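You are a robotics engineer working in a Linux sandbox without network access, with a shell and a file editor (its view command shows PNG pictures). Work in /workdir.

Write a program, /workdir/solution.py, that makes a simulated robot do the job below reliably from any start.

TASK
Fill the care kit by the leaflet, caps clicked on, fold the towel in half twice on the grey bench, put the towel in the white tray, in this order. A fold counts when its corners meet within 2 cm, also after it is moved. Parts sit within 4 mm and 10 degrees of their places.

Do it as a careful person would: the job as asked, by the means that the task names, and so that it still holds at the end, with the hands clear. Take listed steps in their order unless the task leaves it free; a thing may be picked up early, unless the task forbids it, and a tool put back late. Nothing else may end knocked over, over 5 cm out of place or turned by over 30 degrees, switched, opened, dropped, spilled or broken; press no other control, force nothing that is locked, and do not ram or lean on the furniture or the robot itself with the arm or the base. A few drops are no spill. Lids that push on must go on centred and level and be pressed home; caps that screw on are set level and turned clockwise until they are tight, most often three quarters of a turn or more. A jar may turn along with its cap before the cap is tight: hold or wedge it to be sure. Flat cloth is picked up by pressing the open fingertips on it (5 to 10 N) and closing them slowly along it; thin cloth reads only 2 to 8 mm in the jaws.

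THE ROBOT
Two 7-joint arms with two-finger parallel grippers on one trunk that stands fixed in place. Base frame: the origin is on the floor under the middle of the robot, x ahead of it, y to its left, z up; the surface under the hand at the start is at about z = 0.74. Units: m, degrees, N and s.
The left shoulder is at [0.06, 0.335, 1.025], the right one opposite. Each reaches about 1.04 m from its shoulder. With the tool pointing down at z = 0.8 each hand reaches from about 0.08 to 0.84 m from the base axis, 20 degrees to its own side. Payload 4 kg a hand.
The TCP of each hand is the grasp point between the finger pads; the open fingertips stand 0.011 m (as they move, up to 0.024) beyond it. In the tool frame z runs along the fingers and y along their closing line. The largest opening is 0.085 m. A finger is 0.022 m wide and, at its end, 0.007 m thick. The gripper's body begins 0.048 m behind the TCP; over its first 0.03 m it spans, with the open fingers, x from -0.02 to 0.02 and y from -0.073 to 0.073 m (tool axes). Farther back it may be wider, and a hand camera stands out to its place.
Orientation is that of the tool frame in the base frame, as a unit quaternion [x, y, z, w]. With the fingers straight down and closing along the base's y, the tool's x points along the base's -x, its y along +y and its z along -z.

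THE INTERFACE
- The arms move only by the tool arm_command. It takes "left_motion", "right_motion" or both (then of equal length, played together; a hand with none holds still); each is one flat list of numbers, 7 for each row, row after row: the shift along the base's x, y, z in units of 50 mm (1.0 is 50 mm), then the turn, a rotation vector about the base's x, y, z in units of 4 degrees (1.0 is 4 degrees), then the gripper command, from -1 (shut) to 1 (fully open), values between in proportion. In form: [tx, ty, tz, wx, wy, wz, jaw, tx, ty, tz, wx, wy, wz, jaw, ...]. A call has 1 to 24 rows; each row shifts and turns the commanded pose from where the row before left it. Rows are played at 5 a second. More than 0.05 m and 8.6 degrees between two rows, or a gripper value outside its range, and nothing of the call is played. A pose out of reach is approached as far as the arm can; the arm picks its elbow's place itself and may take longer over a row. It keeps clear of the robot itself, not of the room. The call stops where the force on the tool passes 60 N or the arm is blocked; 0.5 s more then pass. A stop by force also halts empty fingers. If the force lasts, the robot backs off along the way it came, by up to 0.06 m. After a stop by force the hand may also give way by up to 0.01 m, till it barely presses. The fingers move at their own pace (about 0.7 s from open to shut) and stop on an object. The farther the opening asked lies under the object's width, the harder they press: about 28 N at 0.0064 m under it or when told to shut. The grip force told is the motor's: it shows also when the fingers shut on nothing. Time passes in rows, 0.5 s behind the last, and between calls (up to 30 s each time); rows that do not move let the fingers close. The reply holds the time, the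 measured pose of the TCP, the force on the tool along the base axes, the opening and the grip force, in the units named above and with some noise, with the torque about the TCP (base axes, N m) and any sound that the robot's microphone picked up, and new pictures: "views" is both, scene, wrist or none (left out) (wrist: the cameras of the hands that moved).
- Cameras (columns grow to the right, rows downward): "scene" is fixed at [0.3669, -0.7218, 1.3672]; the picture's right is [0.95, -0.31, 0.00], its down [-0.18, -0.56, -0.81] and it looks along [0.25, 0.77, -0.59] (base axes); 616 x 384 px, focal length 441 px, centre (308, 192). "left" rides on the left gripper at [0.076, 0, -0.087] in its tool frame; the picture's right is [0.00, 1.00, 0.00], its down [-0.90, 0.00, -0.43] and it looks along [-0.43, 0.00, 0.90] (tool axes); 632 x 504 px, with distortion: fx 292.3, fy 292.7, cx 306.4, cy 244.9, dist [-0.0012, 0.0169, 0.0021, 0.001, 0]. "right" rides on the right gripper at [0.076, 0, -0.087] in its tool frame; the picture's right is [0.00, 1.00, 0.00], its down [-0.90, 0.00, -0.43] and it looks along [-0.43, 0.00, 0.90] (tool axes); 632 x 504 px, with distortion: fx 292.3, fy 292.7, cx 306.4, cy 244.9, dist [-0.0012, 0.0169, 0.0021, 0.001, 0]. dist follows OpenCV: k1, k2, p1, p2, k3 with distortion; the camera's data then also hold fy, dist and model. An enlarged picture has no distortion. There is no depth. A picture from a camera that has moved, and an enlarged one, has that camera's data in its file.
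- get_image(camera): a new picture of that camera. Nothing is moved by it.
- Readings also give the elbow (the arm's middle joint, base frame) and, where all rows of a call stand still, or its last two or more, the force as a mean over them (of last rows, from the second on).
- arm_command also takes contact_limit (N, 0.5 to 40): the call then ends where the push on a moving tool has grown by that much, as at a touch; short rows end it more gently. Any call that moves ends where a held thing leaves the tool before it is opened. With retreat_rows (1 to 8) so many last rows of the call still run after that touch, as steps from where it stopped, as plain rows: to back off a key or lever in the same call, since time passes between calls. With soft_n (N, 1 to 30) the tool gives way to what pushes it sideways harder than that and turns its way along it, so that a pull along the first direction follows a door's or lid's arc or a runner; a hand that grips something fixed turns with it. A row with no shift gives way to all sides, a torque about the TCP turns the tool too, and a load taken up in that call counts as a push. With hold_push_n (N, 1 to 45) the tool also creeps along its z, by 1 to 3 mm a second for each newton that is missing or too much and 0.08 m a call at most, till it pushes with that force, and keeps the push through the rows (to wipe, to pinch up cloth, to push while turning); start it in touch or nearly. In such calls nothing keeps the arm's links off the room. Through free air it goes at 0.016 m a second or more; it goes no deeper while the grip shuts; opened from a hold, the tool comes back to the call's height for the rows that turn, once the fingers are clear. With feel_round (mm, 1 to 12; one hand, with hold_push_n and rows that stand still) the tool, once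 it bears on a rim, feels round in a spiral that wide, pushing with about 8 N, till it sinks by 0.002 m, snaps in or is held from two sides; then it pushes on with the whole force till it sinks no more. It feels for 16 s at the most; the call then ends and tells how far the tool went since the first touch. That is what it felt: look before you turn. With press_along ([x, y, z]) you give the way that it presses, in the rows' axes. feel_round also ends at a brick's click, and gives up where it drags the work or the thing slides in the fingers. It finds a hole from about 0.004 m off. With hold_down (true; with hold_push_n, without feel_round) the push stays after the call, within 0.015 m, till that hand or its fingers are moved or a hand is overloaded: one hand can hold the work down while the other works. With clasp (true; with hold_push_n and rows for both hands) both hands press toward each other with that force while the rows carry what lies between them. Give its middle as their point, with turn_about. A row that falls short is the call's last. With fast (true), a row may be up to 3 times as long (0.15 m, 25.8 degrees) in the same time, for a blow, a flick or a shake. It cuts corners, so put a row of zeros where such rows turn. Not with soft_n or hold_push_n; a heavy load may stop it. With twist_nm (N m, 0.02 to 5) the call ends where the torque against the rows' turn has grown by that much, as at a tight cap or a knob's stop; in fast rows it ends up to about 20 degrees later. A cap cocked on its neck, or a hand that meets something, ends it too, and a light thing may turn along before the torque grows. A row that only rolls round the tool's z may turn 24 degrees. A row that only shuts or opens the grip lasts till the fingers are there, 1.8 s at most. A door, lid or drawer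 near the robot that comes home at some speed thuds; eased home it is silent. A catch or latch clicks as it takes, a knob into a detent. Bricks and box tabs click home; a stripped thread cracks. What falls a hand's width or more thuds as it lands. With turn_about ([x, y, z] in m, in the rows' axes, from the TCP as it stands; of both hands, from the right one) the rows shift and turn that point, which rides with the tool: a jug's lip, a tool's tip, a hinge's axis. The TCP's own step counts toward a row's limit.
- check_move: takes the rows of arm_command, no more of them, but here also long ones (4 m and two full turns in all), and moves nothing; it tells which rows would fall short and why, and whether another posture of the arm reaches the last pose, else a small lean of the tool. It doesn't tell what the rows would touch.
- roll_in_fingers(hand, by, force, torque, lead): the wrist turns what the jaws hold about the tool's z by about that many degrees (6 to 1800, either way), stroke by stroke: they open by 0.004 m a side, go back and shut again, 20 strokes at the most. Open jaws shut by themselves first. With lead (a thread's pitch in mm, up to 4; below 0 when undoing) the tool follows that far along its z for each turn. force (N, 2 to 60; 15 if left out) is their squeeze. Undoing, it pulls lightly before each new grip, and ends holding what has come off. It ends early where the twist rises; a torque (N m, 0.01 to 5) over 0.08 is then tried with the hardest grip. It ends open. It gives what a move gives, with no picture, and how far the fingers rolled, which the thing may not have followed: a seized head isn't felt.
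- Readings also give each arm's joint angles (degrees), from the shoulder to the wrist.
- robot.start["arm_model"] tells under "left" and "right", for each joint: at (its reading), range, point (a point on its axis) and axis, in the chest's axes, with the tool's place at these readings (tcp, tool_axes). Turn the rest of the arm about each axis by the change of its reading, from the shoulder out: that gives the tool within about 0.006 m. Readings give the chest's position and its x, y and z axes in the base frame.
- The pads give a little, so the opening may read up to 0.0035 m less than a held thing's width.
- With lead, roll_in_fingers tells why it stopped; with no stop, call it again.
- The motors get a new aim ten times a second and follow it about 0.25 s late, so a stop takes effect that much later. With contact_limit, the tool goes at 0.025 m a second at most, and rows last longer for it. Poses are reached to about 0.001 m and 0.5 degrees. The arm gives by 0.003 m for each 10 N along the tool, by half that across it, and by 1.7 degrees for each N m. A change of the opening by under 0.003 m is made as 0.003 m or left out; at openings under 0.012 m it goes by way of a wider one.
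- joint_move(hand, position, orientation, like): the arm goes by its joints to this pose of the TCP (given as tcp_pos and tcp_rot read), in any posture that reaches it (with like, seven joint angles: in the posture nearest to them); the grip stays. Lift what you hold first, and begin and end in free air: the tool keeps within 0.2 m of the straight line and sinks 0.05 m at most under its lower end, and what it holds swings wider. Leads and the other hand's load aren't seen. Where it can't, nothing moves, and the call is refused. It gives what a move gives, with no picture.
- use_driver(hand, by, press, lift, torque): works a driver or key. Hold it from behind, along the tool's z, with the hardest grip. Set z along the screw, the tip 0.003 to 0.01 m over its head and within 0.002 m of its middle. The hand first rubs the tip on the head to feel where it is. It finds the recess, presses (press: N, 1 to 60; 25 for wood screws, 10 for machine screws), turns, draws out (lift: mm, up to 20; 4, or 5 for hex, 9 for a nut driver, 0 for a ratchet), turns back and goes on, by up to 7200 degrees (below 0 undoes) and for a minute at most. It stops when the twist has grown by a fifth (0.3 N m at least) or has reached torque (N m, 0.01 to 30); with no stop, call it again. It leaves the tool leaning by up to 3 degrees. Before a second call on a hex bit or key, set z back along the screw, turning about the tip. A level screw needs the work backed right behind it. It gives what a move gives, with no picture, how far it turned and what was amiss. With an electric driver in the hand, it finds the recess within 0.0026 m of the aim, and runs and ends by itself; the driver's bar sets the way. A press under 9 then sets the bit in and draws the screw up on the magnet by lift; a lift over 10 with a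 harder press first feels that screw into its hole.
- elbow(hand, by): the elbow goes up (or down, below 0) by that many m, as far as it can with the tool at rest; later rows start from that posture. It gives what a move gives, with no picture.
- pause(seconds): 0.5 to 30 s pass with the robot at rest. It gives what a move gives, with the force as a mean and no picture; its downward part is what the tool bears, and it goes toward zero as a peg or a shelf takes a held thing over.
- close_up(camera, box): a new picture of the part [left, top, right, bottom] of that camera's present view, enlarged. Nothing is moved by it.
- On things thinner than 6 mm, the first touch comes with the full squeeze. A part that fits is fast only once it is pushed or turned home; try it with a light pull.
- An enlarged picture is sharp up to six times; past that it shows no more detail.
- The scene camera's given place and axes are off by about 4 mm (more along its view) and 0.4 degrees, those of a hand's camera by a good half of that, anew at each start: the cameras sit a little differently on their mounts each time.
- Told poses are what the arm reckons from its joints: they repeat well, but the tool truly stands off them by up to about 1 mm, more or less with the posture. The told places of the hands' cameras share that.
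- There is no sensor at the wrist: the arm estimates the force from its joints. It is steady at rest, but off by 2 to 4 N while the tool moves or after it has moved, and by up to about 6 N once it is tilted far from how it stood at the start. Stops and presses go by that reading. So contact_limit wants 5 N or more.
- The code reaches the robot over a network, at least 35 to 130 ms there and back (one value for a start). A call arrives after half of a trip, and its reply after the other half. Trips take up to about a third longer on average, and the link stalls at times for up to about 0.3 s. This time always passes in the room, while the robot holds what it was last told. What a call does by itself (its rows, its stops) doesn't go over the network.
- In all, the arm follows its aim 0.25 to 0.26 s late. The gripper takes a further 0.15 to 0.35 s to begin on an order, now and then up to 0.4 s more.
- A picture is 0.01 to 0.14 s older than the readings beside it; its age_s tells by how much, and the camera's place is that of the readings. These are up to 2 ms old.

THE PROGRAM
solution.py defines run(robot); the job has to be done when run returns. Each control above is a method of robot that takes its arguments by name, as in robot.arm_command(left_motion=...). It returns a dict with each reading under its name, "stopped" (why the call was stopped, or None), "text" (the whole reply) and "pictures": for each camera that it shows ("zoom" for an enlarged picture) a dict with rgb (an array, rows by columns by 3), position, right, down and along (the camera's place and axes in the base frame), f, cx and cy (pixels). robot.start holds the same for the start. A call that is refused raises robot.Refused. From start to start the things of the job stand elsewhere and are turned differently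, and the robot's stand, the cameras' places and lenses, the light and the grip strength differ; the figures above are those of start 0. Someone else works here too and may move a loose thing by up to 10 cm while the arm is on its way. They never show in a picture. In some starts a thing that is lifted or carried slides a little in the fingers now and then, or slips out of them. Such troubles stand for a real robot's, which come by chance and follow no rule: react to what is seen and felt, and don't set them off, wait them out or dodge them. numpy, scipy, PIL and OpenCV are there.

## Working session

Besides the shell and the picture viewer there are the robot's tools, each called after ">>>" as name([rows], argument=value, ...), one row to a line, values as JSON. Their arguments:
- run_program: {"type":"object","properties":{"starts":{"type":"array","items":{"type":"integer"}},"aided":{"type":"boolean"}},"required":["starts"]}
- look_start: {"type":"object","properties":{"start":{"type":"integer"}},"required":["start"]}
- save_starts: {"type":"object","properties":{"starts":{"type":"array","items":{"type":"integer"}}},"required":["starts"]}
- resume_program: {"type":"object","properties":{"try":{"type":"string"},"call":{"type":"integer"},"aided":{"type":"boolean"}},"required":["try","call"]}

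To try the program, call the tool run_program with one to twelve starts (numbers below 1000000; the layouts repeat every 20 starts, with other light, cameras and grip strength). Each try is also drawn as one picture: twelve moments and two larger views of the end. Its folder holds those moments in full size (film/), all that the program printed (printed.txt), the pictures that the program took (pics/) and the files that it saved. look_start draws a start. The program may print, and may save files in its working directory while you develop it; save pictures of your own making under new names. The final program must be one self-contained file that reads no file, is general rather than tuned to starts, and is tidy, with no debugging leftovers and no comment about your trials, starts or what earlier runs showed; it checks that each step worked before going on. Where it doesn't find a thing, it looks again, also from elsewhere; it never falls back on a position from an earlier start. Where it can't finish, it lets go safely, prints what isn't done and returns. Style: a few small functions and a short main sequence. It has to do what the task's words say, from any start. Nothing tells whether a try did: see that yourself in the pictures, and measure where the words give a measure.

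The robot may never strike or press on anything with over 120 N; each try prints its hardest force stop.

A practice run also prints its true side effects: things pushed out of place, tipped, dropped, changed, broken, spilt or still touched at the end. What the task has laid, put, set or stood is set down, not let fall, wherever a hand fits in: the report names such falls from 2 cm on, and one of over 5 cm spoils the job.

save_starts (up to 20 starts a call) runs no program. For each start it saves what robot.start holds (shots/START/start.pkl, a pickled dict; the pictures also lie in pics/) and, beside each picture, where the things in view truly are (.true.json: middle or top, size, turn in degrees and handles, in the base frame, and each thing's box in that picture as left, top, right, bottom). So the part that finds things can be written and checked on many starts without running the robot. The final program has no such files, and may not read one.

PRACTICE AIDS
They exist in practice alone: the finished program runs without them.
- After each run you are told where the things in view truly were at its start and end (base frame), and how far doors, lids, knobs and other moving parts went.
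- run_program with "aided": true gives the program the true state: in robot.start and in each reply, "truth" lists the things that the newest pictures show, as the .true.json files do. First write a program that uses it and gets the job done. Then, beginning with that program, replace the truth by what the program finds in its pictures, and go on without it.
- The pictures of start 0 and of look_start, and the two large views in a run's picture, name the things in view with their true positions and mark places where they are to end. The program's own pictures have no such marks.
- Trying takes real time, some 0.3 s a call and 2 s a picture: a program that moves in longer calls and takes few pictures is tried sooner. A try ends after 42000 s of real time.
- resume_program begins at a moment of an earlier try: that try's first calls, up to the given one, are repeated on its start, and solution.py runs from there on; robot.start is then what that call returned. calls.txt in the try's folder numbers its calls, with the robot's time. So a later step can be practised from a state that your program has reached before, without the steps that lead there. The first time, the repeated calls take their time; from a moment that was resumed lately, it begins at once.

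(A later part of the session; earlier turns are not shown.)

```bash
cd /workdir && cat src/b_kit.py
```

```text
# ---------------------------------------------------------------- the kit

FLOOR_Z = BENCH_Z + 0.004
RIM_Z = BENCH_Z + 0.022
TRAY_HALF = np.array([0.100, 0.155])
FOAM_EDGE = 0.0422
INSIDE = TRAY_HALF - 0.0025
HOLE_Z = FLOOR_Z + 0.002
POCKET = np.array([0.0, (FOAM_EDGE - INSIDE[1]) / 2])
CLEAR_Z = FLOOR_Z + 0.108
HOVER_Z = CLEAR_Z + 0.025
JAW_PLAY = 0.014
HUES = {"red": 2, "orange": 28, "yellow": 50, "green": 124, "blue": -141, "purple": -87}


class Part:
    """A round part. Its shape is a list of rings (height, radius, colour up to the next ring), in mm.
    It goes into the foam hole at hole, in the tray's frame, or onto the part named by onto."""

    def __init__(self, name, shape, grip, hole=None, onto=None, seat=0.0):
        self.name, self.onto = name, onto
        self.rings = np.array([ring[:2] for ring in shape]) / 1000
        self.colours = [ring[2] for ring in shape]
        self.mark = next(colour for colour in self.colours if colour in HUES)
        self.height = self.rings[-1, 0]
        self.grip, self.seat = grip / 1000, seat / 1000
        self.width = 2 * self.radius(self.grip)
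        self.hole = None if hole is None else np.array(hole) / 1000

    def radius(self, above):
        """The largest radius from a height upward."""
        z, r = self.rings.T
        return max(np.interp(above, z, r), r[z >= above].max(initial=0.0)) if above < self.height else 0.0


def cap_shape(radius, height, colour):
    return [(0, radius, colour), (height - 1.3, radius, colour), (height, radius - 1.3, colour)]


PARTS = [
    Part("mist bottle", [(0, 15, "white"), (20, 15, "blue"), (46, 15, "white"), (50, 15, "white"), (55, 9.3, "white"),
                         (63, 9, "white"), (64, 6, "white"), (74, 5.6, "white")], 27, hole=(-64, 124.2)),
    Part("blower", [(0, 17.5, "black"), (20, 17.5, "black"), (30, 20.7, "black"), (40, 21, "black"), (50, 18.5, "black"),
                    (58, 12.5, "black"), (63, 6, "red"), (92, 2, "red")], 30, hole=(0, 123.7)),
    Part("dropper", [(0, 11.5, "white"), (20, 11.5, "green"), (38, 11.5, "white"), (40, 11.5, "white"), (44, 6.5, "white"),
                     (50, 6.3, "white"), (53, 3.2, "white"), (60, 1.7, "white")], 22, hole=(64, 123.8)),
    Part("swab tube", [(0, 13, "yellow"), (24, 13, "yellow"), (52, 13, "white"), (62, 13, "white")], 32, hole=(64, 70.3)),
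    Part("brush", [(0, 10, "purple"), (34, 10, "purple"), (36, 7.7, "white"), (42.5, 7.5, "white"), (43, 5.7, "black"),
                   (51, 6.4, "black"), (58, 4.2, "black")], 21, hole=(0, 68.3)),
    Part("grease pot", [(0, 16, "white"), (16, 16, "orange"), (25, 16, "white"), (27, 16, "white"), (28, 13.5, "white"),
                        (34, 13.3, "white")], 19, hole=(-64, 70.4)),
    Part("purple cap", cap_shape(10, 26, "purple"), 8, onto="brush", seat=36),
    Part("orange lid", cap_shape(16.5, 11, "orange"), 2.5, onto="grease pot", seat=28),
    Part("green cap", cap_shape(9, 20, "green"), 5, onto="dropper", seat=44),
    Part("blue cap", cap_shape(12, 24, "blue"), 7, onto="mist bottle", seat=54),
]
PART = {part.name: part for part in PARTS}


def foam_template(yaw, cell):
    """The foam with its holes and a margin round it, as a plan."""
    middle = (FOAM_EDGE + INSIDE[1]) / 2
    xy = to_frame(np.array([0.0, 0.0, yaw]), Plan((0, 0), 0.13, cell, 0.0).points)
    beyond = (np.abs(xy) - [INSIDE[0], INSIDE[1] - middle]).max(axis=-1)
    image = np.where(beyond < 0, 1.0, -1.0) * (beyond < 0.018)
    for part in PARTS:
        if part.hole is not None:
            image[np.linalg.norm(xy - part.hole + [0.0, middle], axis=-1) < part.rings[0, 1]] = 0.0
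    return image.astype(np.float32), middle


def tray_edges(tray, camera):
    """The steps from dark to light at the rim and the foam."""
    xs, ys = np.linspace(-0.085, 0.085, 30), np.linspace(-0.14, 0.14, 50)
    foam_z = FLOOR_Z if to_frame(tray, camera)[1] < FOAM_EDGE else RIM_Z
    return ([(side * INSIDE[0], y, RIM_Z, side, 0) for side in (-1, 1) for y in ys]
            + [(x, side * INSIDE[1], RIM_Z, 0, side) for side in (-1, 1) for x in xs]
            + [(x, FOAM_EDGE, foam_z, 0, -1) for x in xs])


def find_tray(picture):
    """The tray's (x, y, yaw) from its foam and rim, or None."""
    plan = Plan((0.55, -0.2), 0.7, 0.004, RIM_Z)
    rgb = balanced(picture, blur=1.5)
    foam = (np.abs(np.log(rgb[..., 2] / rgb[..., 0]) - 0.17) < 0.13) & (np.abs(rgb[..., 1] - 0.48) < 0.27)
    foam = plan.draw(picture, foam.astype(np.float32) - 0.4) * in_view(picture, project(picture, plan.points))
    guesses = []
    for yaw in range(0, 180, 4):
        template, middle = foam_template(yaw, plan.cell)
        fit = cv2.matchTemplate(foam, template / np.abs(template).sum(), cv2.TM_CCORR)
        index = np.array(np.unravel_index(fit.argmax(), fit.shape)) + len(template) // 2
        guesses += [(fit.max(), (*plan.place(index) - middle * heading(y + 90), y)) for y in (yaw, yaw + 180)]
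    fits = [fit_edges(tray_edges, [picture], np.array(tray), np.zeros(6), 0.012) for _, tray in sorted(guesses)[-4:]]
    tray, _, share = max(fits, key=lambda fit: fit[2])
    return tray if share > 0.6 else None


def colour_maps(picture):
    """For each colour's name, how much each pixel looks like it, from 0 to 1."""
    rgb = np.log(balanced(picture, blur=0.6))
    warm, lime = rgb[..., 0] - rgb[..., 1:].mean(axis=-1), 0.866 * (rgb[..., 1] - rgb[..., 2])
    hue = np.degrees(np.arctan2(lime, warm))
    vivid = np.clip((np.hypot(warm, lime) - 0.15) / 0.1, 0, 1)
    dark = np.clip((-0.75 - rgb.max(axis=-1)) / 0.3, 0, 1)
    maps = {name: vivid * np.exp(-(wrap(hue - own) / 18) ** 4) for name, own in HUES.items()}
    return dict(maps, black=dark, white=(1 - vivid) * (1 - dark))


def likeness(part, picture, feet):
    """For each foot place, how well the part's colours fit there (up to 1), and whether it is in view."""
    if "maps" not in picture:
        picture["maps"] = colour_maps(picture)
    maps = picture["maps"]
    sight = picture["position"] - feet - part.height / 2 * UP
    sight /= np.linalg.norm(sight, axis=1, keepdims=True)
    facing = np.arctan2(sight[:, 1], sight[:, 0])[:, None]

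    def seen(colour, z, r, angles):
        turn = facing + np.radians(angles)
        points = feet[:, None] + np.stack([r * np.cos(turn), r * np.sin(turn), np.full(turn.shape, z)], axis=-1)
        return sample(maps[colour], project(picture, points)).mean(axis=1)

    sums = {colour: np.zeros((2, len(feet))) for colour in part.colours}
    rings = np.vstack([part.rings, [part.height, 0.0]])
    for colour, low, high in zip(part.colours, rings, rings[1:]):
        area = np.maximum((high - low)[0] * np.linalg.norm(sight[:, :2], axis=1) - (high - low)[1] * sight[:, 2], 0.0)
        for share in (0.25, 0.75):
            sums[colour] += [area * seen(colour, *(low + share * (high - low)), [-50, -20, 20, 50]), area]
    score = np.prod([(0.1 + 0.9 * total / (area + 1e-5)) ** (0.5 if colour == "white" else 1)
                     for colour, (total, area) in sums.items()], axis=0)
    z = part.rings[part.colours.index(part.mark), 0]
    around = seen(part.mark, z, part.radius(z) + 0.005, [-90, -45, 0, 45, 90]) * 0.7
    around += seen(part.mark, part.height, part.radius(z) + 0.005, [-135, 135, 180]) * 0.3
    return score * (1 - around), in_view(picture, project(picture, feet + part.height / 2 * UP))


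def edge_field(image, soft):
    """Edges as vectors of doubled direction, so that their polarity does not count."""
    image = cv2.GaussianBlur(image.astype(np.float32), (0, 0), 1.5)
    gy, gx = np.gradient(image, axis=(0, 1))
    field = np.stack([(gx * gx - gy * gy).sum(axis=-1), (2 * gx * gy).sum(axis=-1)], axis=-1)
    size = np.sqrt(np.linalg.norm(field, axis=-1, keepdims=True))
    return field / (size * (size + soft) + 1e-9)


def fit_part(part, picture, foot, axes=((1, 0, 0), (0, 1, 0)), reach=0.006):
    """The foot's place, shifted along two axes till the part's outline lies on the picture's edges,
    and how strong those edges are (up to 1)."""
    turn = np.radians(np.arange(0, 360, 7.5))
    hidden = RIM_Z - HOLE_Z if foot[2] == HOLE_Z else 0.0
    rings = np.array([at_height(r * np.stack([np.cos(turn), np.sin(turn)], axis=1), max(z, hidden)) for z, r in part.rings])
    middle = part.height * 0.6 * UP
    pixel = np.linalg.norm(foot + middle - picture["position"]) / picture["f"] / 3
    for margin in (int(reach / pixel), 5):
        circles = project(picture, foot + rings)
        corner = np.floor(circles.min(axis=(0, 1))) - 4
        size = np.minimum(3 * (np.ceil(circles.max(axis=(0, 1))) + 4 - corner), 900).astype(int)
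        drawing = np.zeros((size[1], size[0], 8), np.float32)
        for k, colour in enumerate(part.colours):
            hull = cv2.convexHull(np.round(((circles[k:k + 2].reshape(-1, 2) - corner) * 3 - 0.5) * 16).astype(np.int32))
            drawing[cv2.fillConvexPoly(np.zeros(size[::-1], np.uint8), hull, 1, shift=4) > 0] = np.eye(8)[part.colours.index(colour)]
        template = edge_field(drawing, 1.0)
        grid = (np.moveaxis(np.indices(size + 2 * margin), 0, -1).transpose(1, 0, 2) - margin + 0.5) / 3 + corner
        fit = cv2.matchTemplate(edge_field(sample(np.sqrt(picture["rgb"].astype(np.float32)), grid), 0.25), template, cv2.TM_CCORR)
        peak = np.array(np.unravel_index(fit.argmax(), fit.shape))
        near = np.linalg.norm(np.moveaxis(np.indices(fit.shape), 0, -1) - peak, axis=-1) < 4
        shift = (np.array(ndimage.center_of_mass(near * np.maximum(fit - 0.85 * fit.max(), 1e-9)))[::-1] - margin) / 3
        slopes = (project(picture, foot + middle + 0.001 * np.array(axes)) - project(picture, foot + middle)) / 0.001
        foot = foot + np.linalg.solve(slopes.T, shift) @ np.array(axes)
    return foot, fit.max() / np.linalg.norm(template, axis=-1).sum()


def find_part(part, pictures, tray, others):
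    """Where the part stands in or round the tray, clear of the other parts' feet, or None."""
    feet = Plan(tray[:2], 0.29, 0.003, BENCH_Z).points.reshape(-1, 3)
    within = to_frame(tray, feet)
    feet[:, 2] = np.select([(np.abs(within) > TRAY_HALF).any(axis=1), within[:, 1] < FOAM_EDGE], [BENCH_Z, FLOOR_Z], RIM_Z)
    if part.hole is not None:
        feet[np.linalg.norm(within - part.hole, axis=1) < 0.004, 2] = HOLE_Z
    for foot in others:
        feet = feet[np.linalg.norm(feet[:, :2] - foot[:2], axis=1) > part.width / 2 + 0.008]
    scores, seen = np.transpose([np.hstack([likeness(part, picture, some) for some in np.array_split(feet, 3)])
                                 for picture in pictures], (1, 0, 2))
    score = (scores * seen).sum(axis=0) / np.maximum(seen.sum(axis=0), (len(pictures) + 1) / 2)
    found = []
    for _ in range(3):
        k = score.argmax()
        fits = [fit_part(part, picture, feet[k]) for picture, visible in zip(pictures, seen[:, k]) if visible]
        if fits:
            foot, edges = max(fits, key=lambda fit: fit[1])
            found.append((score[k] * edges ** 2, foot))
        score[np.linalg.norm(feet - feet[k], axis=1) < 0.015] = 0.0
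    worth, foot = max(found, key=lambda f: f[0], default=(0.0, None))
    print("  found", part.name, [round(float(f[0]), 3) for f in found])
    return foot if worth > 0.03 else None


def see_part(part, picture, foot, **options):
    """The foot's exact place if the part stands about there, else None."""
    foot, edges = fit_part(part, picture, foot, **options)
    like, visible = likeness(part, picture, foot[None])
    print("  see", part.name, round(float(edges), 2), round(float(like[0]), 2))
    return foot if edges > 0.25 and like[0] > 0.15 else None


def grip_pose(part, foot, yaw, tilt):
    """The pose that grips a standing part, with the hand tilted toward its camera by tilt degrees."""
    p = pose(foot, yaw, tilt * heading(yaw), part.width + JAW_PLAY)
    low_corner = 0.011 * abs(np.sin(np.radians(tilt)))
    return changed(p, (part.grip + low_corner) * UP - finger_length(part.width) * rotation(p).apply(UP))


def hand_gaps(xy, grip, opening, posts):
    """For each box of a hand turned as in grip: how far above the fingertips it begins, and its level
    distance to each post (x, y, top, radius) when the fingertips stand at xy."""
    half, axes = opening / 2, np.array([-heading(grip[3]), heading(grip[3] + 90)])
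    slope = np.sin(np.radians(-grip[4:6] @ axes[0]))
    d = (posts[:, :2] - xy[..., None, :2]) @ axes.T
    for rise, out, *size in ((0.0, 0.0, 0.011, half + 0.008), (0.022, 0.0, 0.014, half + 0.018), (0.036, 0.0, 0.02, half + 0.031),
                             (0.06, 0.0, 0.02, 0.068), (0.078, 0.0, 0.05, 0.068), (0.078, 0.06, 0.05, 0.068)):
        beyond = np.abs(d - [out + (rise + 0.01) * slope, 0.0]) - size
        yield rise - out * slope - (size[0] - 0.011) * abs(slope), np.linalg.norm(np.maximum(beyond, 0.0), axis=-1) - posts[:, 3]


def low_route(part, hand, grip, source, target, posts):
    """Places for a held part's foot that lead from over source, where the hand's pose is grip,
    to over target as low as the posts allow."""
    plan = Plan((source + target) / 2, np.linalg.norm(source - target) / 2 + 0.03, 0.005, source[2])
    reach = np.linalg.norm(plan.points[..., None, :2] - posts[:, :2], axis=-1) - posts[:, 3] - part.radius(0.0)
    needed = np.max([np.where(gap < 0.009, posts[:, 2] - rise - part.grip, RIM_Z).max(axis=-1, initial=RIM_Z)
                     for rise, gap in [(-part.grip, reach), *hand_gaps(plan.points, grip, part.width, posts)]], axis=0) + 0.006
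    length = stretch(hand, grip, at_height(plan.points, needed) - source)
    awkward = (length < ARM_FOLDED) | (length > ARM_REACH)
    corners = plan.points[::2, ::2].reshape(-1, 3)[:, :2]
    heights, costs = [], 0.0
    for end in (source, target):
        cells = tuple(np.moveaxis(np.round(plan.index(np.linspace(end[:2], corners, 50))).astype(int), -1, 0))
        heights.append(needed[cells].max(axis=0))
        costs += (np.linalg.norm(corners - end[:2], axis=1) + 0.02) * (heights[-1] - FLOOR_Z) + awkward[cells].sum(axis=0)
    k = np.argmin(costs)
    return [at_height(xy, z[k]) for xy, z in zip((source, corners[k], corners[k], target), np.repeat(heights, 2, axis=0))]


class Kit:
    """Fills the kit with the right hand."""

    def __init__(self, arms):
        self.arms, self.hand = arms, "right"
        self.tray = None
        self.loose = {}
        self.placed = {}
        self.grip, self.offset = None, np.zeros(3)

    def go(self, *poses, **options):
        return self.arms.go(self.hand, *[within_reach(self.hand, p) for p in poses], **options)

    def look(self, *poses, **options):
        """Move, and return the hand's picture from there."""
        self.go(*poses, rest=1, views="wrist", **options)
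        return self.arms.seen(self.hand)

    def rise(self, z):
        here = self.arms.pose[self.hand]
        if here[2] < z - 0.01:
            self.go(changed(here, z=min(here[2] + 0.04, z)), changed(here, z=z), step=0.03)

    def views_round(self, tray, distance):
        """Pictures of a place from three sides, then of both ends of the tray from low down."""
        hand, opening = self.hand, self.arms.pose[self.hand][6]
        yaws = easy_yaw(hand, tray) + np.array([-95, 0, 95])
        if self.arms.pose[hand][3] > yaws[1]:
            yaws = yaws[::-1]
        poses = [view_pose(hand, at_height(from_frame(tray, [0.0, y]), RIM_Z), distance, yaw, lean, 16, opening)
                 for yaw, y, lean in zip(yaws, (0.0, -0.04, 0.0), (-10, -4, -10))]
        poses += [pose(at_height(from_frame(tray, [0.0, y]), HOVER_Z + distance - 0.3), yaw, opening=opening)
                  for yaw, y in ((yaws[2], -0.1), (yaws[2], 0.1), (yaws[1], 0.1))]
        self.rise(CLEAR_Z + 0.1)
        for p in poses:
            self.look(p, step=0.05)
            yield self.arms.reply["pictures"][hand]

    def survey_tray(self):
        """Find the tray, and measure it and the camera's mounting in pictures from all round it."""
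        pictures = list(self.arms.reply.get("pictures", {}).values())[::-1]
        searches = [np.array([x, y, 0.0]) for x, y in ((0.5, -0.3), (0.45, 0.0), (0.45, -0.55))]
        for _ in range(6):
            found = next((tray for tray in map(find_tray, pictures) if tray is not None), None)
            guess = self.tray if found is None else found
            if guess is None and not searches:
                break
            pictures = list(self.views_round(searches.pop(0), 0.42) if guess is None else self.views_round(guess, 0.32))
            self.tray = None
            if guess is not None:
                tray, mount, share = fit_edges(tray_edges, pictures, guess, self.arms.mount[self.hand], 0.012)
                print("survey", tray.round(4).tolist(), (mount * 1000).round(1), round(share, 2))
                if share > 0.7:
                    self.tray, self.arms.mount[self.hand] = tray, mount
                    return [remounted(picture, mount) for picture in pictures[:3]]
        raise Failed("the tray was not found")

    def survey(self):
        """Find the tray and every part that is not yet in its place."""
        pictures = self.survey_tray()
        self.loose = {}
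        for part in sorted(PARTS, key=lambda p: (p.name != "orange lid", p.onto is not None)):
            if part.name not in self.placed:
                foot = find_part(part, pictures, self.tray, self.feet().values())
                if foot is not None:
                    self.loose[part.name] = foot

    def feet(self):
        return dict(self.loose, **{name: at_height(from_frame(self.tray, p), p[2]) for name, p in self.placed.items()})

    def place_of(self, part):
        if part.onto:
            return self.feet()[part.onto] + part.seat * UP
        return at_height(from_frame(self.tray, part.hole), HOLE_Z)

    def follow_tray(self, picture):
        """Measure the tray anew. False if it is no longer where it was."""
        tray, _, share = fit_edges(tray_edges, [picture], self.tray, np.zeros(6), 0.005)
        print("  tray", ((tray - self.tray) * [1000, 1000, 1]).round(1), round(share, 2))
        if share > 0.5:
            self.tray = tray
        return share > 0.5

    def posts(self, *without):
        """The parts as upright posts: x, y, top and radius."""
        return np.array([(*foot[:2], foot[2] + z, PART[name].radius(z - 0.005))
                         for name, foot in self.feet().items() if name not in without
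                         for z in np.arange(PART[name].height, 0.0, -0.005)]).reshape(-1, 4)

    def choose_grip(self, part, source, target):
        """The yaw and tilt that reach both places and keep the hand clearest of the walls and the other parts."""
        wall = [(x, y) for x in np.linspace(-1, 1, 41) for y in (-1, 1, FOAM_EDGE / INSIDE[1])]
        wall += [(x, y) for x in (-1, 1) for y in np.linspace(-1, 1, 61)]
        posts = np.vstack([self.posts(part.name, part.onto), [(*xy, RIM_Z - 0.003, 0.0) for xy in from_frame(self.tray, wall * INSIDE)]])
        way = np.linspace(0.0, target - source, 6)
        way = np.vstack([way, way + 0.08 * UP])
        choices = []
        for yaw in easy_yaw(self.hand, source) + np.arange(-120, 121, 4.0):
            for tilt in sorted(range(-21, 22, 3), key=abs):
                grip = grip_pose(part, source, yaw, tilt)
                length = stretch(self.hand, grip, way)
                strain = max(ARM_FOLDED + 0.006 - length.min(), length.max() + 0.004 - ARM_REACH, 0.0)
                if strain == 0.0:
                    break
            gap = min(gap[posts[:, 2] > foot[2] + part.grip + rise - 0.003].min(initial=0.012)
                      for foot in (source, target) for rise, gap in hand_gaps(foot, grip, grip[6], posts))
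            choices.append((gap - 10 * strain - 3e-4 * abs(tilt) - 1e-5 * abs(yaw - self.arms.pose[self.hand][3]), yaw, tilt))
        print("  grip", np.round(max(choices), 4).tolist())
        return max(choices)[1:]

    def holds(self, part):
        return abs(self.arms.width(self.hand) - part.width) < 0.004

    def holding(self, foot):
        """The pose that has the held part's foot at a place."""
        return np.r_[foot - rotation(self.grip).apply(self.offset), self.grip[3:]]

    def pick(self, part):
        """Look at the part from above and again between the fingers, then grip it. Returns its place."""
        foot = self.loose[part.name]
        turn = self.choose_grip(part, foot, self.place_of(part))
        self.rise(HOVER_Z)
        foot = see_part(part, self.look(changed(grip_pose(part, foot, *turn), z=HOVER_Z), step=0.05), foot)
        if foot is None:
            return None
        grip = grip_pose(part, foot, *turn)
        self.go(changed(grip, 0.05 * UP), step=0.03)
        picture = self.look(grip, step=0.01, contact_limit=10)
        foot = None if self.arms.reply["stopped"] else see_part(part, picture, foot, reach=0.004)
        if foot is None:
            return None
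        self.grip = changed(grip, opening=part.width - 0.007)
        self.go(self.grip)
        self.offset = rotation(grip).inv().apply(foot - self.arms.position(self.hand)) * [1, 0, 1]
        return foot if self.holds(part) else None

    def carry(self, part, source, target):
        """Take the held part from over one place to over another. Returns the picture from there."""
        route = low_route(part, self.hand, self.holding(source), source, target, self.posts(part.name))
        print("  route", [round(float(p[2] - FLOOR_Z), 3) for p in route[1:3]])
        return self.look(*map(self.holding, route), step=0.02)

    def aim(self, part, picture):
        """Where the held part's foot has to go, by the picture from just over its place; None if
        the part is askew in the fingers or the place is not there."""
        turn = rotation(self.arms.pose[self.hand])
        held = self.arms.position(self.hand) + turn.apply(self.offset)
        seen = see_part(part, picture, held, axes=(turn.apply([0, 1, 0]), UP), reach=0.01)
        if seen is None or not self.follow_tray(picture):
            return None
        target = self.place_of(part)
        if part.onto:
            base = see_part(PART[part.onto], picture, self.feet()[part.onto], reach=0.003)
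            target = target if base is None else base + part.seat * UP
        print("  aim", (turn.inv().apply([seen - held, target - self.place_of(part)]) * 1000).round(1).tolist())
        self.note(part, target - seen)
        return target - (seen - held) * [1, 1, seen[2] < held[2] - 0.003]

    def note(self, part, shift):
        pass

    def lower(self, goal, force, step=0.004):
        """Go down to a touch. Returns how far above the goal that was."""
        self.go(changed(goal, -0.006 * UP), step=step, contact_limit=force)
        return self.arms.position(self.hand)[2] - goal[2]

    def snapped(self):
        return "snap" in self.arms.reply["text"]

    def put(self, part, target):
        """Lower the held part into its hole or onto its neck. Returns whether it went home."""
        goal = self.holding(target)
        self.go(changed(goal, z=self.arms.pose[self.hand][2]))
        above = self.lower(goal, 7)
        print("  above", round(above, 4))
        if above > 0.006:
            self.go(self.arms.pose[self.hand], rest=2, hold_push_n=8, feel_round=4, press_along=[0.0, 0.0, -1.0])
            self.arms.sync(self.hand)
            print("  felt")
        if part.onto and not self.snapped():
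            self.lower(changed(self.arms.pose[self.hand], z=goal[2] - 0.008), 15, 0.002)
        return self.snapped() or not part.onto

    def release(self, part):
        """Let go and go up. Returns the picture from there."""
        self.go(changed(self.arms.pose[self.hand], opening=part.width + JAW_PLAY))
        here = self.arms.pose[self.hand]
        return self.look(changed(here, 0.04 * UP), changed(here, z=HOVER_Z), step=0.03)

    def press(self, part):
        """Press a cap home with the shut fingertips. Returns whether it clicked."""
        top = within_reach(self.hand, pose(self.place_of(part) + (part.height + finger_length(0.0)) * UP, self.grip[3], opening=0.0))
        top[:2] -= finger_length(0.0) * rotation(top).apply(UP)[:2]
        self.go(changed(top, z=HOVER_Z), rest=1)
        self.go(changed(top, 0.015 * UP), step=0.02)
        for force in (30, 40):
            self.lower(changed(top, -0.025 * UP), force, 0.003)
            if self.snapped():
                break
        clicked = self.snapped()
        self.rise(HOVER_Z)
        return clicked

    def fit(self, part):
        """One try at bringing a part to its place, checked by eye."""
        source = self.pick(part)
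        if source is None:
            self.release(part)
            return False
        picture = self.carry(part, source, self.place_of(part))
        target = self.aim(part, picture) if self.holds(part) else None
        if target is None:
            if self.holds(part):
                self.carry(part, self.place_of(part), source)
                self.lower(self.holding(source), 7)
            self.release(part)
            return False
        del self.loose[part.name]
        home = self.put(part, target)
        picture = self.release(part)
        self.follow_tray(picture)
        foot = see_part(part, picture, self.place_of(part))
        if foot is None or np.linalg.norm(foot - self.place_of(part)) > 0.004 or not (home or self.press(part)):
            return False
        self.placed[part.name] = np.r_[to_frame(self.tray, foot), foot[2]]
        return True

    def fill(self):
        self.survey()
        for part in PARTS:
            for _ in range(4):
                print(part.name)
                if part.name in self.loose and self.fit(part):
                    break
                self.survey()
            else:
                raise Failed(f"the {part.name} is not in its place")
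```

```bash
cd /workdir && cat src/c_towel.py
```

```text
# ---------------------------------------------------------------- the towel

TOWEL_SIDE = 0.297
PLY = 0.0012
PRESS = 9.0
BITE = 0.044
OVERHANG = 0.022
TILT, FLAT = 45.0, 72.0
AHEAD, DEPTH = 0.028, 0.022
X, Y = np.eye(2)


class Spoilt(Exception):
    """The towel is not held or does not lie as it should."""


def bench_edges(corner, camera):
    """The bench's front and left edges, from the corner where they meet; from outside, its side would confuse."""
    x, y = to_frame(corner, camera)
    run = np.linspace(0.01, 0.4, 60)
    return [(0, -s, BENCH_Z, 1, 0) for s in run[:60 if x > 0 else 1]] + [(s, 0, BENCH_Z, 0, -1) for s in run[:60 if y < 0 else 1]]


def find_bench(picture):
    """The bench's front left corner as a frame, or None."""
    plan = Plan((0.4, 0.3), 0.45, 0.004, BENCH_Z)
    pale = np.clip((plan.draw(picture, balanced(picture)[..., 2].copy()) - 0.55) / 0.25, 0, 1)
    clear = ndimage.minimum_filter(in_view(picture, project(picture, plan.points)), 7)
    front, left = [clear * sign * ndimage.gaussian_filter(pale, 1.0, order=order) for sign, order in ((1, (1, 0)), (-1, (0, 1)))]
    strength = np.minimum(ndimage.uniform_filter1d(front, 31, axis=1, origin=15), ndimage.uniform_filter1d(left, 31, axis=0, origin=-15))
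    return np.r_[plan.place(np.unravel_index(strength.argmax(), strength.shape)), 0.0] if strength.max() > 0.1 else None


def towel_mask(picture, white=None):
    """The orange patches of a picture with their paler sheen, but without the wooden floor."""
    rgb = balanced(picture, white)
    warm = np.log(rgb[..., 0] / rgb[..., 2])
    core = cv2.erode((warm > 0.85).astype(np.uint8), np.ones((3, 3))) > 0
    mask = core.copy()
    for level in (0.7, 0.55, 0.42, 0.3):
        labels, count = ndimage.label(warm > level)
        sizes = np.bincount(labels.ravel())
        share = np.bincount(labels[mask], minlength=count + 1) / np.maximum(sizes, 1)
        share[0] = 0.0
        mask |= share[labels] > (0.2 if level > 0.6 else 0.65)
    return mask.astype(np.float32)


def lowest_point(picture, white, place, reach):
    """The pixel of the towel's lowest point in a picture, within reach of a place."""
    scale = picture["f"] / np.linalg.norm(place - picture["position"])
    labels = ndimage.label(towel_mask(picture, white), np.ones((3, 3)))[0]
    pixels = np.argwhere((labels > 0) & (np.bincount(labels.ravel())[labels] > 300))[:, ::-1] + 0.5
    pixels = pixels[np.linalg.norm(pixels - project(picture, place), axis=1) < reach * scale]
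    if not len(pixels):
        raise Spoilt("no corner hangs from the left hand")
    return pixels[pixels[:, 1] > pixels[:, 1].max() - 0.001 * scale].mean(axis=0) + [0.0, 0.001 * scale]


def outline(plan, mask):
    """The outline of the largest patch, counter-clockwise, one point a millimetre, and its area."""
    contours, _ = cv2.findContours((mask > 0.5).astype(np.uint8), cv2.RETR_EXTERNAL, cv2.CHAIN_APPROX_NONE)
    if not contours:
        return None, 0.0
    points = plan.place(max(contours, key=cv2.contourArea)[:, 0, ::-1])
    area = 0.5 * np.sum(points[:, 0] * np.roll(points[:, 1], -1) - points[:, 1] * np.roll(points[:, 0], -1))
    points = ndimage.gaussian_filter1d(points[::1 if area > 0 else -1], 1.5, axis=0, mode="wrap")
    points = np.vstack([points, points[:1]])
    run = np.r_[0, np.cumsum(np.linalg.norm(np.diff(points, axis=0), axis=1))]
    even = np.arange(0, max(run[-1], 0.002), 0.001)
    return np.stack([np.interp(even, run, points[:, k]) for k in (0, 1)], axis=1), abs(area)


def line_through(points):
    """A point and the direction of the best line, and the points' scatter about it."""
    middle = points.mean(axis=0)
    direction = np.linalg.svd(points - middle, full_matrices=False)[2][0]
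    direction *= np.sign(direction @ (points[-1] - points[0])) or 1.0
    return middle, direction, np.std((points - middle) @ across(direction))


def crossing(p, u, q, v):
    return p + u * ((q - p) @ across(v)) / (u @ across(v))


class Tip:
    """A convex bend of the outline, with how much it looks like a corner of the towel."""

    def __init__(self, points, index):
        self.index = index
        before = line_through(stretch_of(points, index - 45, 40))
        after = line_through(stretch_of(points, index + 6, 40))
        self.angle = 180.0 - wrap(bearing(after[1]) - bearing(before[1]))
        self.inward = unit(across(before[1]) + across(after[1]))
        self.place = points[index]
        self.quality = 0.0
        if 50 < self.angle < 135:
            apex = crossing(*before[:2], *after[:2])
            gap = np.linalg.norm(apex - points[index])
            self.quality = np.exp(-0.5 * (((self.angle - 90) / 14) ** 2 + (max(gap - 0.003, 0) / 0.004) ** 2
                                          + (max(before[2], after[2]) / 0.0015) ** 2))
            if gap < 0.006:
                self.place = apex


def tips(points):
    if points is None or len(points) < 100:
        return []
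    ahead, behind = np.roll(points, -16, axis=0) - points, points - np.roll(points, 16, axis=0)
    turn = np.degrees(np.arctan2(behind[:, 0] * ahead[:, 1] - behind[:, 1] * ahead[:, 0], (ahead * behind).sum(axis=1)))
    peaks = (turn == ndimage.maximum_filter1d(turn, 31, mode="wrap")) & (turn > 28)
    return [Tip(points, int(i)) for i in np.flatnonzero(peaks)]


def stretch_of(points, first, count):
    """So many points of the outline from the first on, backward if the count is negative."""
    return points.take(range(first, first + count, np.sign(count)), axis=0, mode="wrap")


def bulge(points):
    """How far a stretch of the outline strays from its chord."""
    return np.abs((points - points[0]) @ across(unit(points[-1] - points[0]))).max()


def grips(points, found, combed):
    """Pairs of tips to lift the towel by, each with its worth; from the first to the second the towel is on the left.
    A whole edge is best. A corner and a point of one of its edges bring a whole edge out; once the towel is combed,
    its nearest tip is a corner. A heap is taken by its longest, sharpest lobes."""
    middle, area = points.mean(axis=0), cv2.contourArea(points.astype(np.float32))
    for a in found:
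        for b in found:
            run, span = (b.index - a.index) % len(points), np.linalg.norm(b.place - a.place)
            if 0.25 < span < 0.325 and run < 350 and bulge(stretch_of(points, a.index, run)) < 0.025 and area > 0.05 \
                    and max(abs(a.angle - 90), abs(b.angle - 90)) < 28 and max(a.quality, b.quality) > 0.3:
                yield 3 + a.quality + b.quality - abs(span - TOWEL_SIDE) / 0.04, a, b
            elif 0.08 < span and run < len(points) / 2:
                lobes = sum(min(np.linalg.norm(t.place - middle), 0.13) - max(t.angle, 45) / 1000 for t in (a, b))
                yield 10 * lobes - 5 * span - 0.6, a, b
        trailing = combed and a.angle < 115 and a.place[0] < points[:, 0].min() + 0.005
        for way in (1, -1) * int(trailing or a.quality > 0.35):
            arm = next((n for n in range(60, 260, 5) if bulge(stretch_of(points, a.index, way * n)) > 0.004 + 3e-5 * n), 260)
            if arm > 125 or trailing:
                b = Tip(points, (a.index + way * np.clip(arm - 20, 115, 210)) % len(points))
                b.inward, b.quality = 0.707 * across(way * unit(b.place - a.place)), 0.0
                yield (1 + 0.5 * max(a.quality, trailing) + arm / 400 + 0.15 * (b.place[1] > a.place[1]), *(a, b)[::way])


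def ranked(points, found, combed):
    """The grips with their worth, the best first. The near edge, which was combed last, is the likeliest to be clean."""
    options = []
    for worth, a, b in grips(points, found, combed):
        for grip in (Grip(a, b, 1.0), Grip(b, a, -1.0)):
            _, angle, _, inward = grip.line()
            options += [(worth + 0.3 * inward[0] * (worth > 1) - 0.02 * abs(angle - 90) / 90, grip)] * int(abs(angle - 90) < 115)
    return sorted(options, key=lambda option: -option[0])


def quad(points):
    """The outline's outermost points toward its four corners: near left, near right, far left, far right."""
    turn = cv2.minAreaRect((points * 1000).astype(np.float32))[2]
    ahead = heading((turn + 45) % 90 - 45)
    return np.array([points[np.argmax(points @ (x * ahead + y * across(ahead)))] for x in (-1, 1) for y in (1, -1)])


def touch_pose(xy, up, yaw, lean, opening):
    """The pose with the lowest edge of the fingertips up above the bench at xy."""
    p = pose(at_height(xy, BENCH_Z + up), yaw, lean, opening)
    return changed(p, 0.009 * np.sin(np.radians(np.linalg.norm(lean))) * UP - finger_length(opening) * rotation(p).apply(UP))


def fingertip(p, side=0.0):
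    """The point between the fingertips or, with a side, the end of that pad."""
    return p[:3] + rotation(p).apply([0.0, side * p[6] / 2, finger_length(p[6])])


def opened(p, opening, side=0.0):
    """The pose with another opening in which that fingertip keeps its place."""
    new = changed(p, opening=opening)
    return changed(new, fingertip(p, side) - fingertip(new, side))


def face_pose(hand, xy, up, angle, opening=0.0, tilt=TILT, roll=0.0, back=0.0):
    """The hand at its own side of the towel, whose side edges run at angle, with the fingers leant inward
    by tilt and backward by back. The end of the lower pad is up above the bench at xy."""
    p = pose(UP, 180 + angle + SIDE[hand] * roll, tilt * heading(angle - SIDE[hand] * 90) - back * heading(angle), opening)
    return changed(p, at_height(xy, BENCH_Z + up) - fingertip(p, -SIDE[hand]))


def eased(hand, poses_of):
    """The poses that poses_of gives for the least backward lean at which the arm is at ease in them all."""
    options = map(poses_of, sorted(range(-20, 40), key=abs))
    return next((poses for poses in options if all(at_ease(hand, p) for p in poses)), poses_of(0))


def easy_face_pose(hand, xy, up, angle, tilt=TILT, roll=0.0, back=0.0):
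    return eased(hand, lambda more: [face_pose(hand, xy, up, angle, 0.0, tilt, roll, back + more)])[0]


class Corner:
    """A near corner of the towel on a hand's side."""

    def __init__(self, hand, place, angle):
        self.hand, self.place, self.angle = hand, place, angle

    def point(self, ahead, inward):
        return self.place + ahead * heading(self.angle) + inward * heading(self.angle - SIDE[self.hand] * 90)


class Grip:
    """A tip for each hand. The towel lies to the right of the line from the right hand to the left one, if the way is 1."""
    inset = {"left": 0.026, "right": 0.026}

    def __init__(self, left, right, way):
        self.ends, self.way = {"left": left, "right": right}, way

    def line(self):
        """Centre, angle and span of two pinches just inside the tips, and the direction into the towel."""
        left, right = [t.place + self.inset[h] * t.inward for h, t in self.ends.items()]
        return (left + right) / 2, 90 + wrap(bearing(left - right) - 90), np.linalg.norm(left - right), -self.way * across(unit(left - right))
```

```bash
cd /workdir && sed -n 1,260p src/d_fold.py
```

```text
class Pinches:
    """Both hands upright on a line of the towel. The line's angle is the bearing from the right hand to the left."""
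    length = TOWEL_SIDE - BITE

    def __init__(self, centre, angle, span, end_centre):
        self.span, self.turn, self.room = span, {}, 0.155
        for hand in HANDS:
            ends = [(a, easy_yaw(hand, self.point(hand, c, a))) for c, a in ((centre, angle), (end_centre, 90))]
            twist = {turn: max(abs(a + turn - easy) for a, easy in ends) for turn in range(-360, 541, 180)}
            outward = [turn for turn in twist if (turn % 360 == 180) == (hand == "left") and twist[turn] < 140]
            turn = min(outward or twist, key=twist.get)
            self.turn[hand] = min([turn + skew for skew in (0, 15, -15, 30, -30, 45, -45)], key=lambda t: max(
                18, np.linalg.norm(self.leant(hand, self.point(hand, centre, angle), 0.0, angle + t, np.zeros(2), BITE)[4:6])))
            self.room = self.room if outward else 0.22

    def point(self, hand, centre, angle):
        return centre + SIDE[hand] * self.span / 2 * heading(angle)

    @staticmethod
    def leant(hand, xy, up, yaw, lean, opening):
        """The pose, leant further as the arm's reach needs; open fingertips stay level."""
        away = unit(xy - SHOULDER[hand][:2])
        p = within_reach(hand, touch_pose(xy, up, yaw, lean, opening), heading(yaw) * np.sign(heading(yaw) @ away) if opening else away)
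        return touch_pose(xy, up, yaw, p[4:6], opening)

    def poses(self, centre, angle, up, opening=0.0, tilt=(0.0, 0.0)):
        """The hands lean apart as they need room."""
        apart = np.clip((self.room - self.span) * 160, 0, 18)
        return {h: self.leant(h, self.point(h, centre, angle), up, angle + turn,
                              tilt - SIDE[h] * apart * heading(angle + turn) * np.sign(heading(turn)[0]), opening)
                for h, turn in self.turn.items()}

    def hanging(self, x, y, up):
        return self.poses(np.array([x, y - 0.4 * max(0.26 - self.span, 0.0)]), 90, up, tilt=X * np.clip((x - 0.26) * 200, -20, 0))


class Faces:
    """Both hands on the corners of an edge, which they hold from the sides by its faces."""
    length = TOWEL_SIDE - AHEAD
    span = TOWEL_SIDE - 2 * DEPTH - 0.012

    def poses(self, centre, angle, up, turned):
        """The hands roll, so that the towel leaves them ahead (turned 0) or downward (turned 1)."""
        return {h: easy_face_pose(h, centre + SIDE[h] * self.span / 2 * heading(angle), up, angle - 90, TILT + 10 * turned, 80 * turned, 8 * turned)
                for h in HANDS}

    def hanging(self, x, y, up):
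        return self.poses(np.array([x, y]), 90, up, 1.0)


def laying_way(centre, angle):
    """Poses of the right hand, which holds the folded towel by its corners, from over a place till it lies there."""
    diagonal = heading(angle + 45)
    end = Corner("right", centre - 0.098 * diagonal, angle).point(0.026, 0.03)
    way = [easy_face_pose("right", end + 0.18 * along * diagonal, 0.017 + 0.168 * rise, angle + 45 * turned, 38 + 7 * turned, 90 * turned)
           for along, rise, turned in ((1.0, 1.65, 1.0), (1.0, 1.0, 1.0), (0.7, 0.8, 0.85), (0.4, 0.58, 0.55), (0.15, 0.3, 0.2), (0.0, 0.0, 0.0))]
    return [{"right": p} for p in way]


class Towel:
    def __init__(self, arms):
        self.arms = arms
        self.front = self.left = self.spot = None

    def note(self, tag):
        pass

    def cheat(self, what, value):
        return value

    # ------------------------------------------------------------ looking

    def view(self, target, distance, yaw, lean=9.0, off_axis=16.5, outward=None, **others):
        """The left hand's picture of a place on the bench."""
        p = within_reach("left", view_pose("left", at_height(target, BENCH_Z), distance, yaw, lean, off_axis), outward)
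        self.arms.move({"left": p, **others}, step=0.05, rest=1, views="wrist")
        return self.arms.seen("left")

    def survey_bench(self):
        """Measure the bench's front and left edges, and the left camera's mounting."""
        for target, yaw in (((0.42, 0.28), 270), ((0.35, 0.25), 180), ((0.45, 0.5), 270), ((0.45, 0.1), 270)):
            pictures = [self.view(target, 0.52, yaw)]
            guess = find_bench(pictures[0])
            if guess is None:
                continue
            pictures += [self.view(guess[:2] + place, 0.26, yaw, 0, 20, X)
                         for place, yaw in (((0.14, -0.05), 270), ((0.07, -0.1), 180), ((0.14, -0.06), 90))]
            corner, mount, share = fit_edges(bench_edges, [dict(p, rgb=p["rgb"][..., 2:].repeat(3, axis=2)) for p in pictures],
                                             guess, np.zeros(6), 0.012)
            print("bench", corner.round(4).tolist(), (mount * 1000).round(1), round(share, 2))
            if share > 0.6:
                self.arms.mount["left"] = mount
                self.front, self.left = from_frame(corner, [0.0, -0.15])[0], from_frame(corner, [0.12, 0.0])[1]
                self.spot = np.array([np.clip(0.36, self.front + 0.035, self.front + 0.085) + TOWEL_SIDE / 2, self.left - 0.17])
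                return
        raise Failed("the bench's edges were not found")

    def park(self, y):
        """The right hand's waiting pose. A twisted arm is lifted and brought there at once."""
        arms, p = self.arms, pose([0.48, y, BENCH_Z + 0.28], 205)
        if arms.twisted("right"):
            here = arms.pose["right"]
            arms.go("right", within_reach("right", changed(here, -0.04 * np.r_[Y, 0.0], z=max(here[2], BENCH_Z + 0.22), opening=OPEN)), step=0.05)
            arms.untwist("right", p)
        return p

    def look(self, centre, room=0.0):
        """Outline and area of the towel, seen from above."""
        yaw = min((180, 270), key=lambda y: abs(y - self.arms.pose["left"][3]))
        picture = self.view(centre, 0.45, yaw, right=self.park(min(centre[1] - 0.38, -0.25) - room))
        self.arms.untwist("right")
        plan = Plan(centre, 0.35, 0.001, BENCH_Z + 0.004)
        return outline(plan, plan.draw(picture, towel_mask(picture)))

    def locate(self, centre):
        """The towel's outline and area from right above it. It is looked for round a place, then round others."""
        for place in (centre, *(self.spot + step for step in ((0.0, -0.25), (0.2, 0.0), (-0.15, 0.0)))):
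            points, area = self.look(place)
            if area > 0.004:
                middle = points.mean(axis=0)
                return self.look(middle) if np.linalg.norm(middle - place) > 0.08 else (points, area)
        raise Failed("the towel was not found on the bench")

    def tip_near(self, picture, place, inward, reach):
        """The outermost tip near a place, or None."""
        plan = Plan(place, 0.16, 0.001, BENCH_Z + 0.003)
        points = outline(plan, plan.draw(picture, towel_mask(picture)))[0]
        found = [t for t in tips(points) if t.inward @ inward > 0.7 and np.linalg.norm(t.place - place) < reach]
        print("   corner", [((t.place * 1000).round().tolist(), round(t.angle), round(float(t.quality), 2)) for t in found])
        return min(found, key=lambda t: t.place @ inward, default=None)

    def find(self, corner, reach):
        """The corner as it is seen from straight above."""
        picture = self.view(corner.point(0.02, 0.02), 0.24, 270, 0, 20, X)
        tip = self.tip_near(picture, corner.place, heading(corner.angle - SIDE[corner.hand] * 45), reach)
        self.note("find")
        if tip is None:
            raise Spoilt("a corner is not where it should be")
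        return Corner(corner.hand, tip.place, wrap(bearing(tip.inward) + SIDE[corner.hand] * 45))

    # ------------------------------------------------------------ handling cloth

    def sweep(self, poses, opening, sides):
        """Work the fingers slowly to an opening while one fingertip of each hand keeps its place."""
        paths, steps = {}, int(max(abs(opening - p[6]) for p in poses.values()) / 0.007) + 1
        for h, p in poses.items():
            gaps = p[6] + np.clip(np.arange(-1, steps + 2) / steps, 0, 1) * (opening - p[6])
            sway = 0.0006 * rotation(p).apply([1.0, 0.0, 0.0])
            paths[h] = [changed(opened(p, gaps[k], sides[h]), sway * (k % 2), opening=gaps[k + 1]) for k in range(steps + 2)]
        if self.arms.play(paths):
            self.arms.move({h: path[-1] for h, path in paths.items()}, rest=2)

    def press(self, poses, force):
        """Set the fingertips down. Returns the poses in which they press with that force."""
        arms = self.arms
        arms.move({h: changed(p, 0.025 * UP) for h, p in poses.items()}, step=0.025, rest=2)
        free = {h: arms.force(h)[2] for h in poses}
        poses = {h: changed(p, -(0.001 + 0.0003 * force) * UP) for h, p in poses.items()}
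        arms.move({h: changed(p, 0.012 * UP) for h, p in poses.items()}, poses, step=0.02, rest=2)
        return {h: changed(p, np.clip((arms.force(h)[2] - free[h] - force) * 0.0003, -0.003, 0.006) * UP) for h, p in poses.items()}

    def glide(self, *goals, speed=0.02, rest=0, **options):
        """Move through the goals with a gentle start and stop, so that the towel does not swing."""
        hands = list(goals[0])
        nodes = np.array([[self.arms.pose[h] for h in hands]] + [[goal[h] for h in hands] for goal in goals])
        spans = np.abs(np.diff(nodes, axis=0))
        cost = np.maximum(np.linalg.norm(spans[..., :3], axis=-1) / speed,
                          (spans[..., 3] + np.linalg.norm(spans[..., 4:6], axis=-1)) / 8).max(axis=1)
        run = np.r_[0, np.cumsum(cost + 1e-6)]
        pace = np.r_[np.convolve(np.ones(int(np.ceil(run[-1]))), np.ones(4) / 4), np.zeros(rest)]
        reached = np.cumsum(pace) / pace.sum() * run[-1]
        return self.arms.play({h: [np.array([np.interp(r, run, column) for column in nodes[:, k].T]) for r in reached]
                               for k, h in enumerate(hands)}, **options)

    def gripping(self, hand):
        return self.arms.pose[hand][6] == 0.0 and self.arms.width(hand) > 0.0005

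    def carry(self, *goals, **options):
        """Glide with the towel in every hand that moves."""
        why = self.glide(*goals, **options)
        if why or not all(map(self.gripping, goals[0])):
            raise Spoilt(why or "the towel is not in the fingers")

    def let_go(self, hands, opening):
        """Open the fingers, draw them back and go up."""
        arms = self.arms
        arms.move({h: changed(arms.pose[h], opening=opening) for h in hands}, rest=1)
        back = {h: changed(arms.pose[h], -0.04 * rotation(arms.pose[h]).apply(UP)) for h in hands}
        arms.move(back, {h: within_reach(h, changed(p, 0.05 * UP)) for h, p in back.items()}, step=0.025)

    def withdraw(self, uppers, rise=0.003):
        """Lift the upper fingers, which are on these sides, and draw the lower ones out from under the towel."""
        arms = self.arms
        self.sweep({h: arms.pose[h] for h in uppers}, 0.018, {h: -side for h, side in uppers.items()})
        back = {h: changed(arms.pose[h], at_height(-0.035 * unit(arms.pose[h][4:6]), rise)) for h in uppers}
        arms.move(back, step=0.012)
        arms.move({h: changed(p, 0.08 * UP) for h, p in back.items()}, rest=1, views="wrist")
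        self.note("off")

    def put_down(self):
        """Lay whatever the hands still hold down in the middle of the free part of the bench, and go up."""
        arms = self.arms
        shut = [h for h in HANDS if arms.pose[h][6] == 0.0]
        held = [h for h in shut if self.gripping(h)]
        if held:
            ends = np.mean([fingertip(arms.pose[h]) for h in held], axis=0)
            shift = at_height(self.spot - ends[:2], 0.0)
            self.glide(*[{h: within_reach(h, changed(arms.pose[h], step)) for h in shut} for step in (
                0.04 * UP, shift - 0.06 * np.r_[X, 0.0] + 0.04 * UP, shift + np.r_[0.06 * X, BENCH_Z + 0.05 - ends[2]])], speed=0.03)
        if shut:
            self.let_go(shut, 0.05)

    def slide(self, corner, layers, *places, **followers):
        """Push the towel along with the left hand's open fingertips, so that the corner goes through the places."""
        arms = self.arms
        way, yaw = [corner] + [Corner("left", np.array(place), 0.0) for place in places], 270 if corner.angle < 45 else 90
        start, *way = [within_reach("left", touch_pose(c.point(0.06, 0.048), layers * PLY, yaw + c.angle, (0.0, 0.0), OPEN), heading(c.angle))
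                       for c in way]
        arms.go("left", changed(start, 0.1 * UP), step=0.05)
        arms.untwist("left")
        pressed = self.press({"left": start}, 6.0)["left"]
        self.glide({"left": pressed, **{h: arms.pose[h] for h in followers}},
                   *[{"left": changed(p, pressed[:3] - start[:3]), **followers} for p in way], speed=0.015)
        arms.go("left", changed(way[-1], 0.02 * UP), changed(way[-1], 0.08 * UP), step=0.03)
        self.note("slid")

    def smooth(self, hand, corner, floor):
        """Stroke the folded towel's corners flat, from the inside outward."""
        yaw = corner.angle - 45 + 180 * round((self.arms.pose[hand][3] - corner.angle + 45) / 180)
        start, end = [within_reach(hand, touch_pose(corner.point(d, d), floor + 4 * PLY + 0.001, yaw, (0.0, 0.0), 0.0)) for d in (0.03, 0.004)]
        self.arms.go(hand, changed(start, 0.05 * UP), step=0.05)
        self.arms.go(hand, changed(start, 0.02 * UP), start, end, changed(end, 0.02 * UP), step=0.01)
        self.arms.go(hand, changed(end, 0.1 * UP, opening=OPEN), rest=1, views="wrist")
        self.note("smoothed")

    def take_left(self, x):
        """The left hand, held nearly flat, gets a finger under what sticks out over the left edge, and shuts on it."""
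        arms = self.arms

        def under(out, up, tilt=FLAT):
            return face_pose("left", np.array([x, self.left + out]), up, 0.0, 0.055, tilt)

        arms.go("left", under(0.05, 0.09, 40), under(0.06, 0.03), under(0.045, -0.022), step=0.04)
        arms.go("left", under(0.005, -0.022), under(0.005, 0.009), under(OVERHANG - DEPTH - 0.005, 0.01), step=0.012, rest=1, views="wrist")
        self.note("under")
        self.sweep({"left": arms.pose["left"]}, 0.0, {"left": -1.0})
        arms.go("left", changed(arms.pose["left"], 0.006 * UP), rest=1, views="wrist")
        self.note("gripped")
        if not self.gripping("left"):
            raise Spoilt("the left hand missed the towel")

    def take_right(self, corner):
        """The left hand pinches the right side edge up. The right hand looks at the corner that then hangs free
        from two sides, and shuts on it."""
        arms, yaw = self.arms, 270 + corner.angle
        pinch = touch_pose(corner.point(0.07 + BITE / 2, 0.028), PLY, yaw, (0.0, 0.0), BITE)
        lifted = touch_pose(corner.point(0.065, 0.028), 0.095, yaw, -35 * heading(corner.angle + 90), 0.0)
        tip = at_height(corner.point(0.03, -0.017), BENCH_Z + 0.035)
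```

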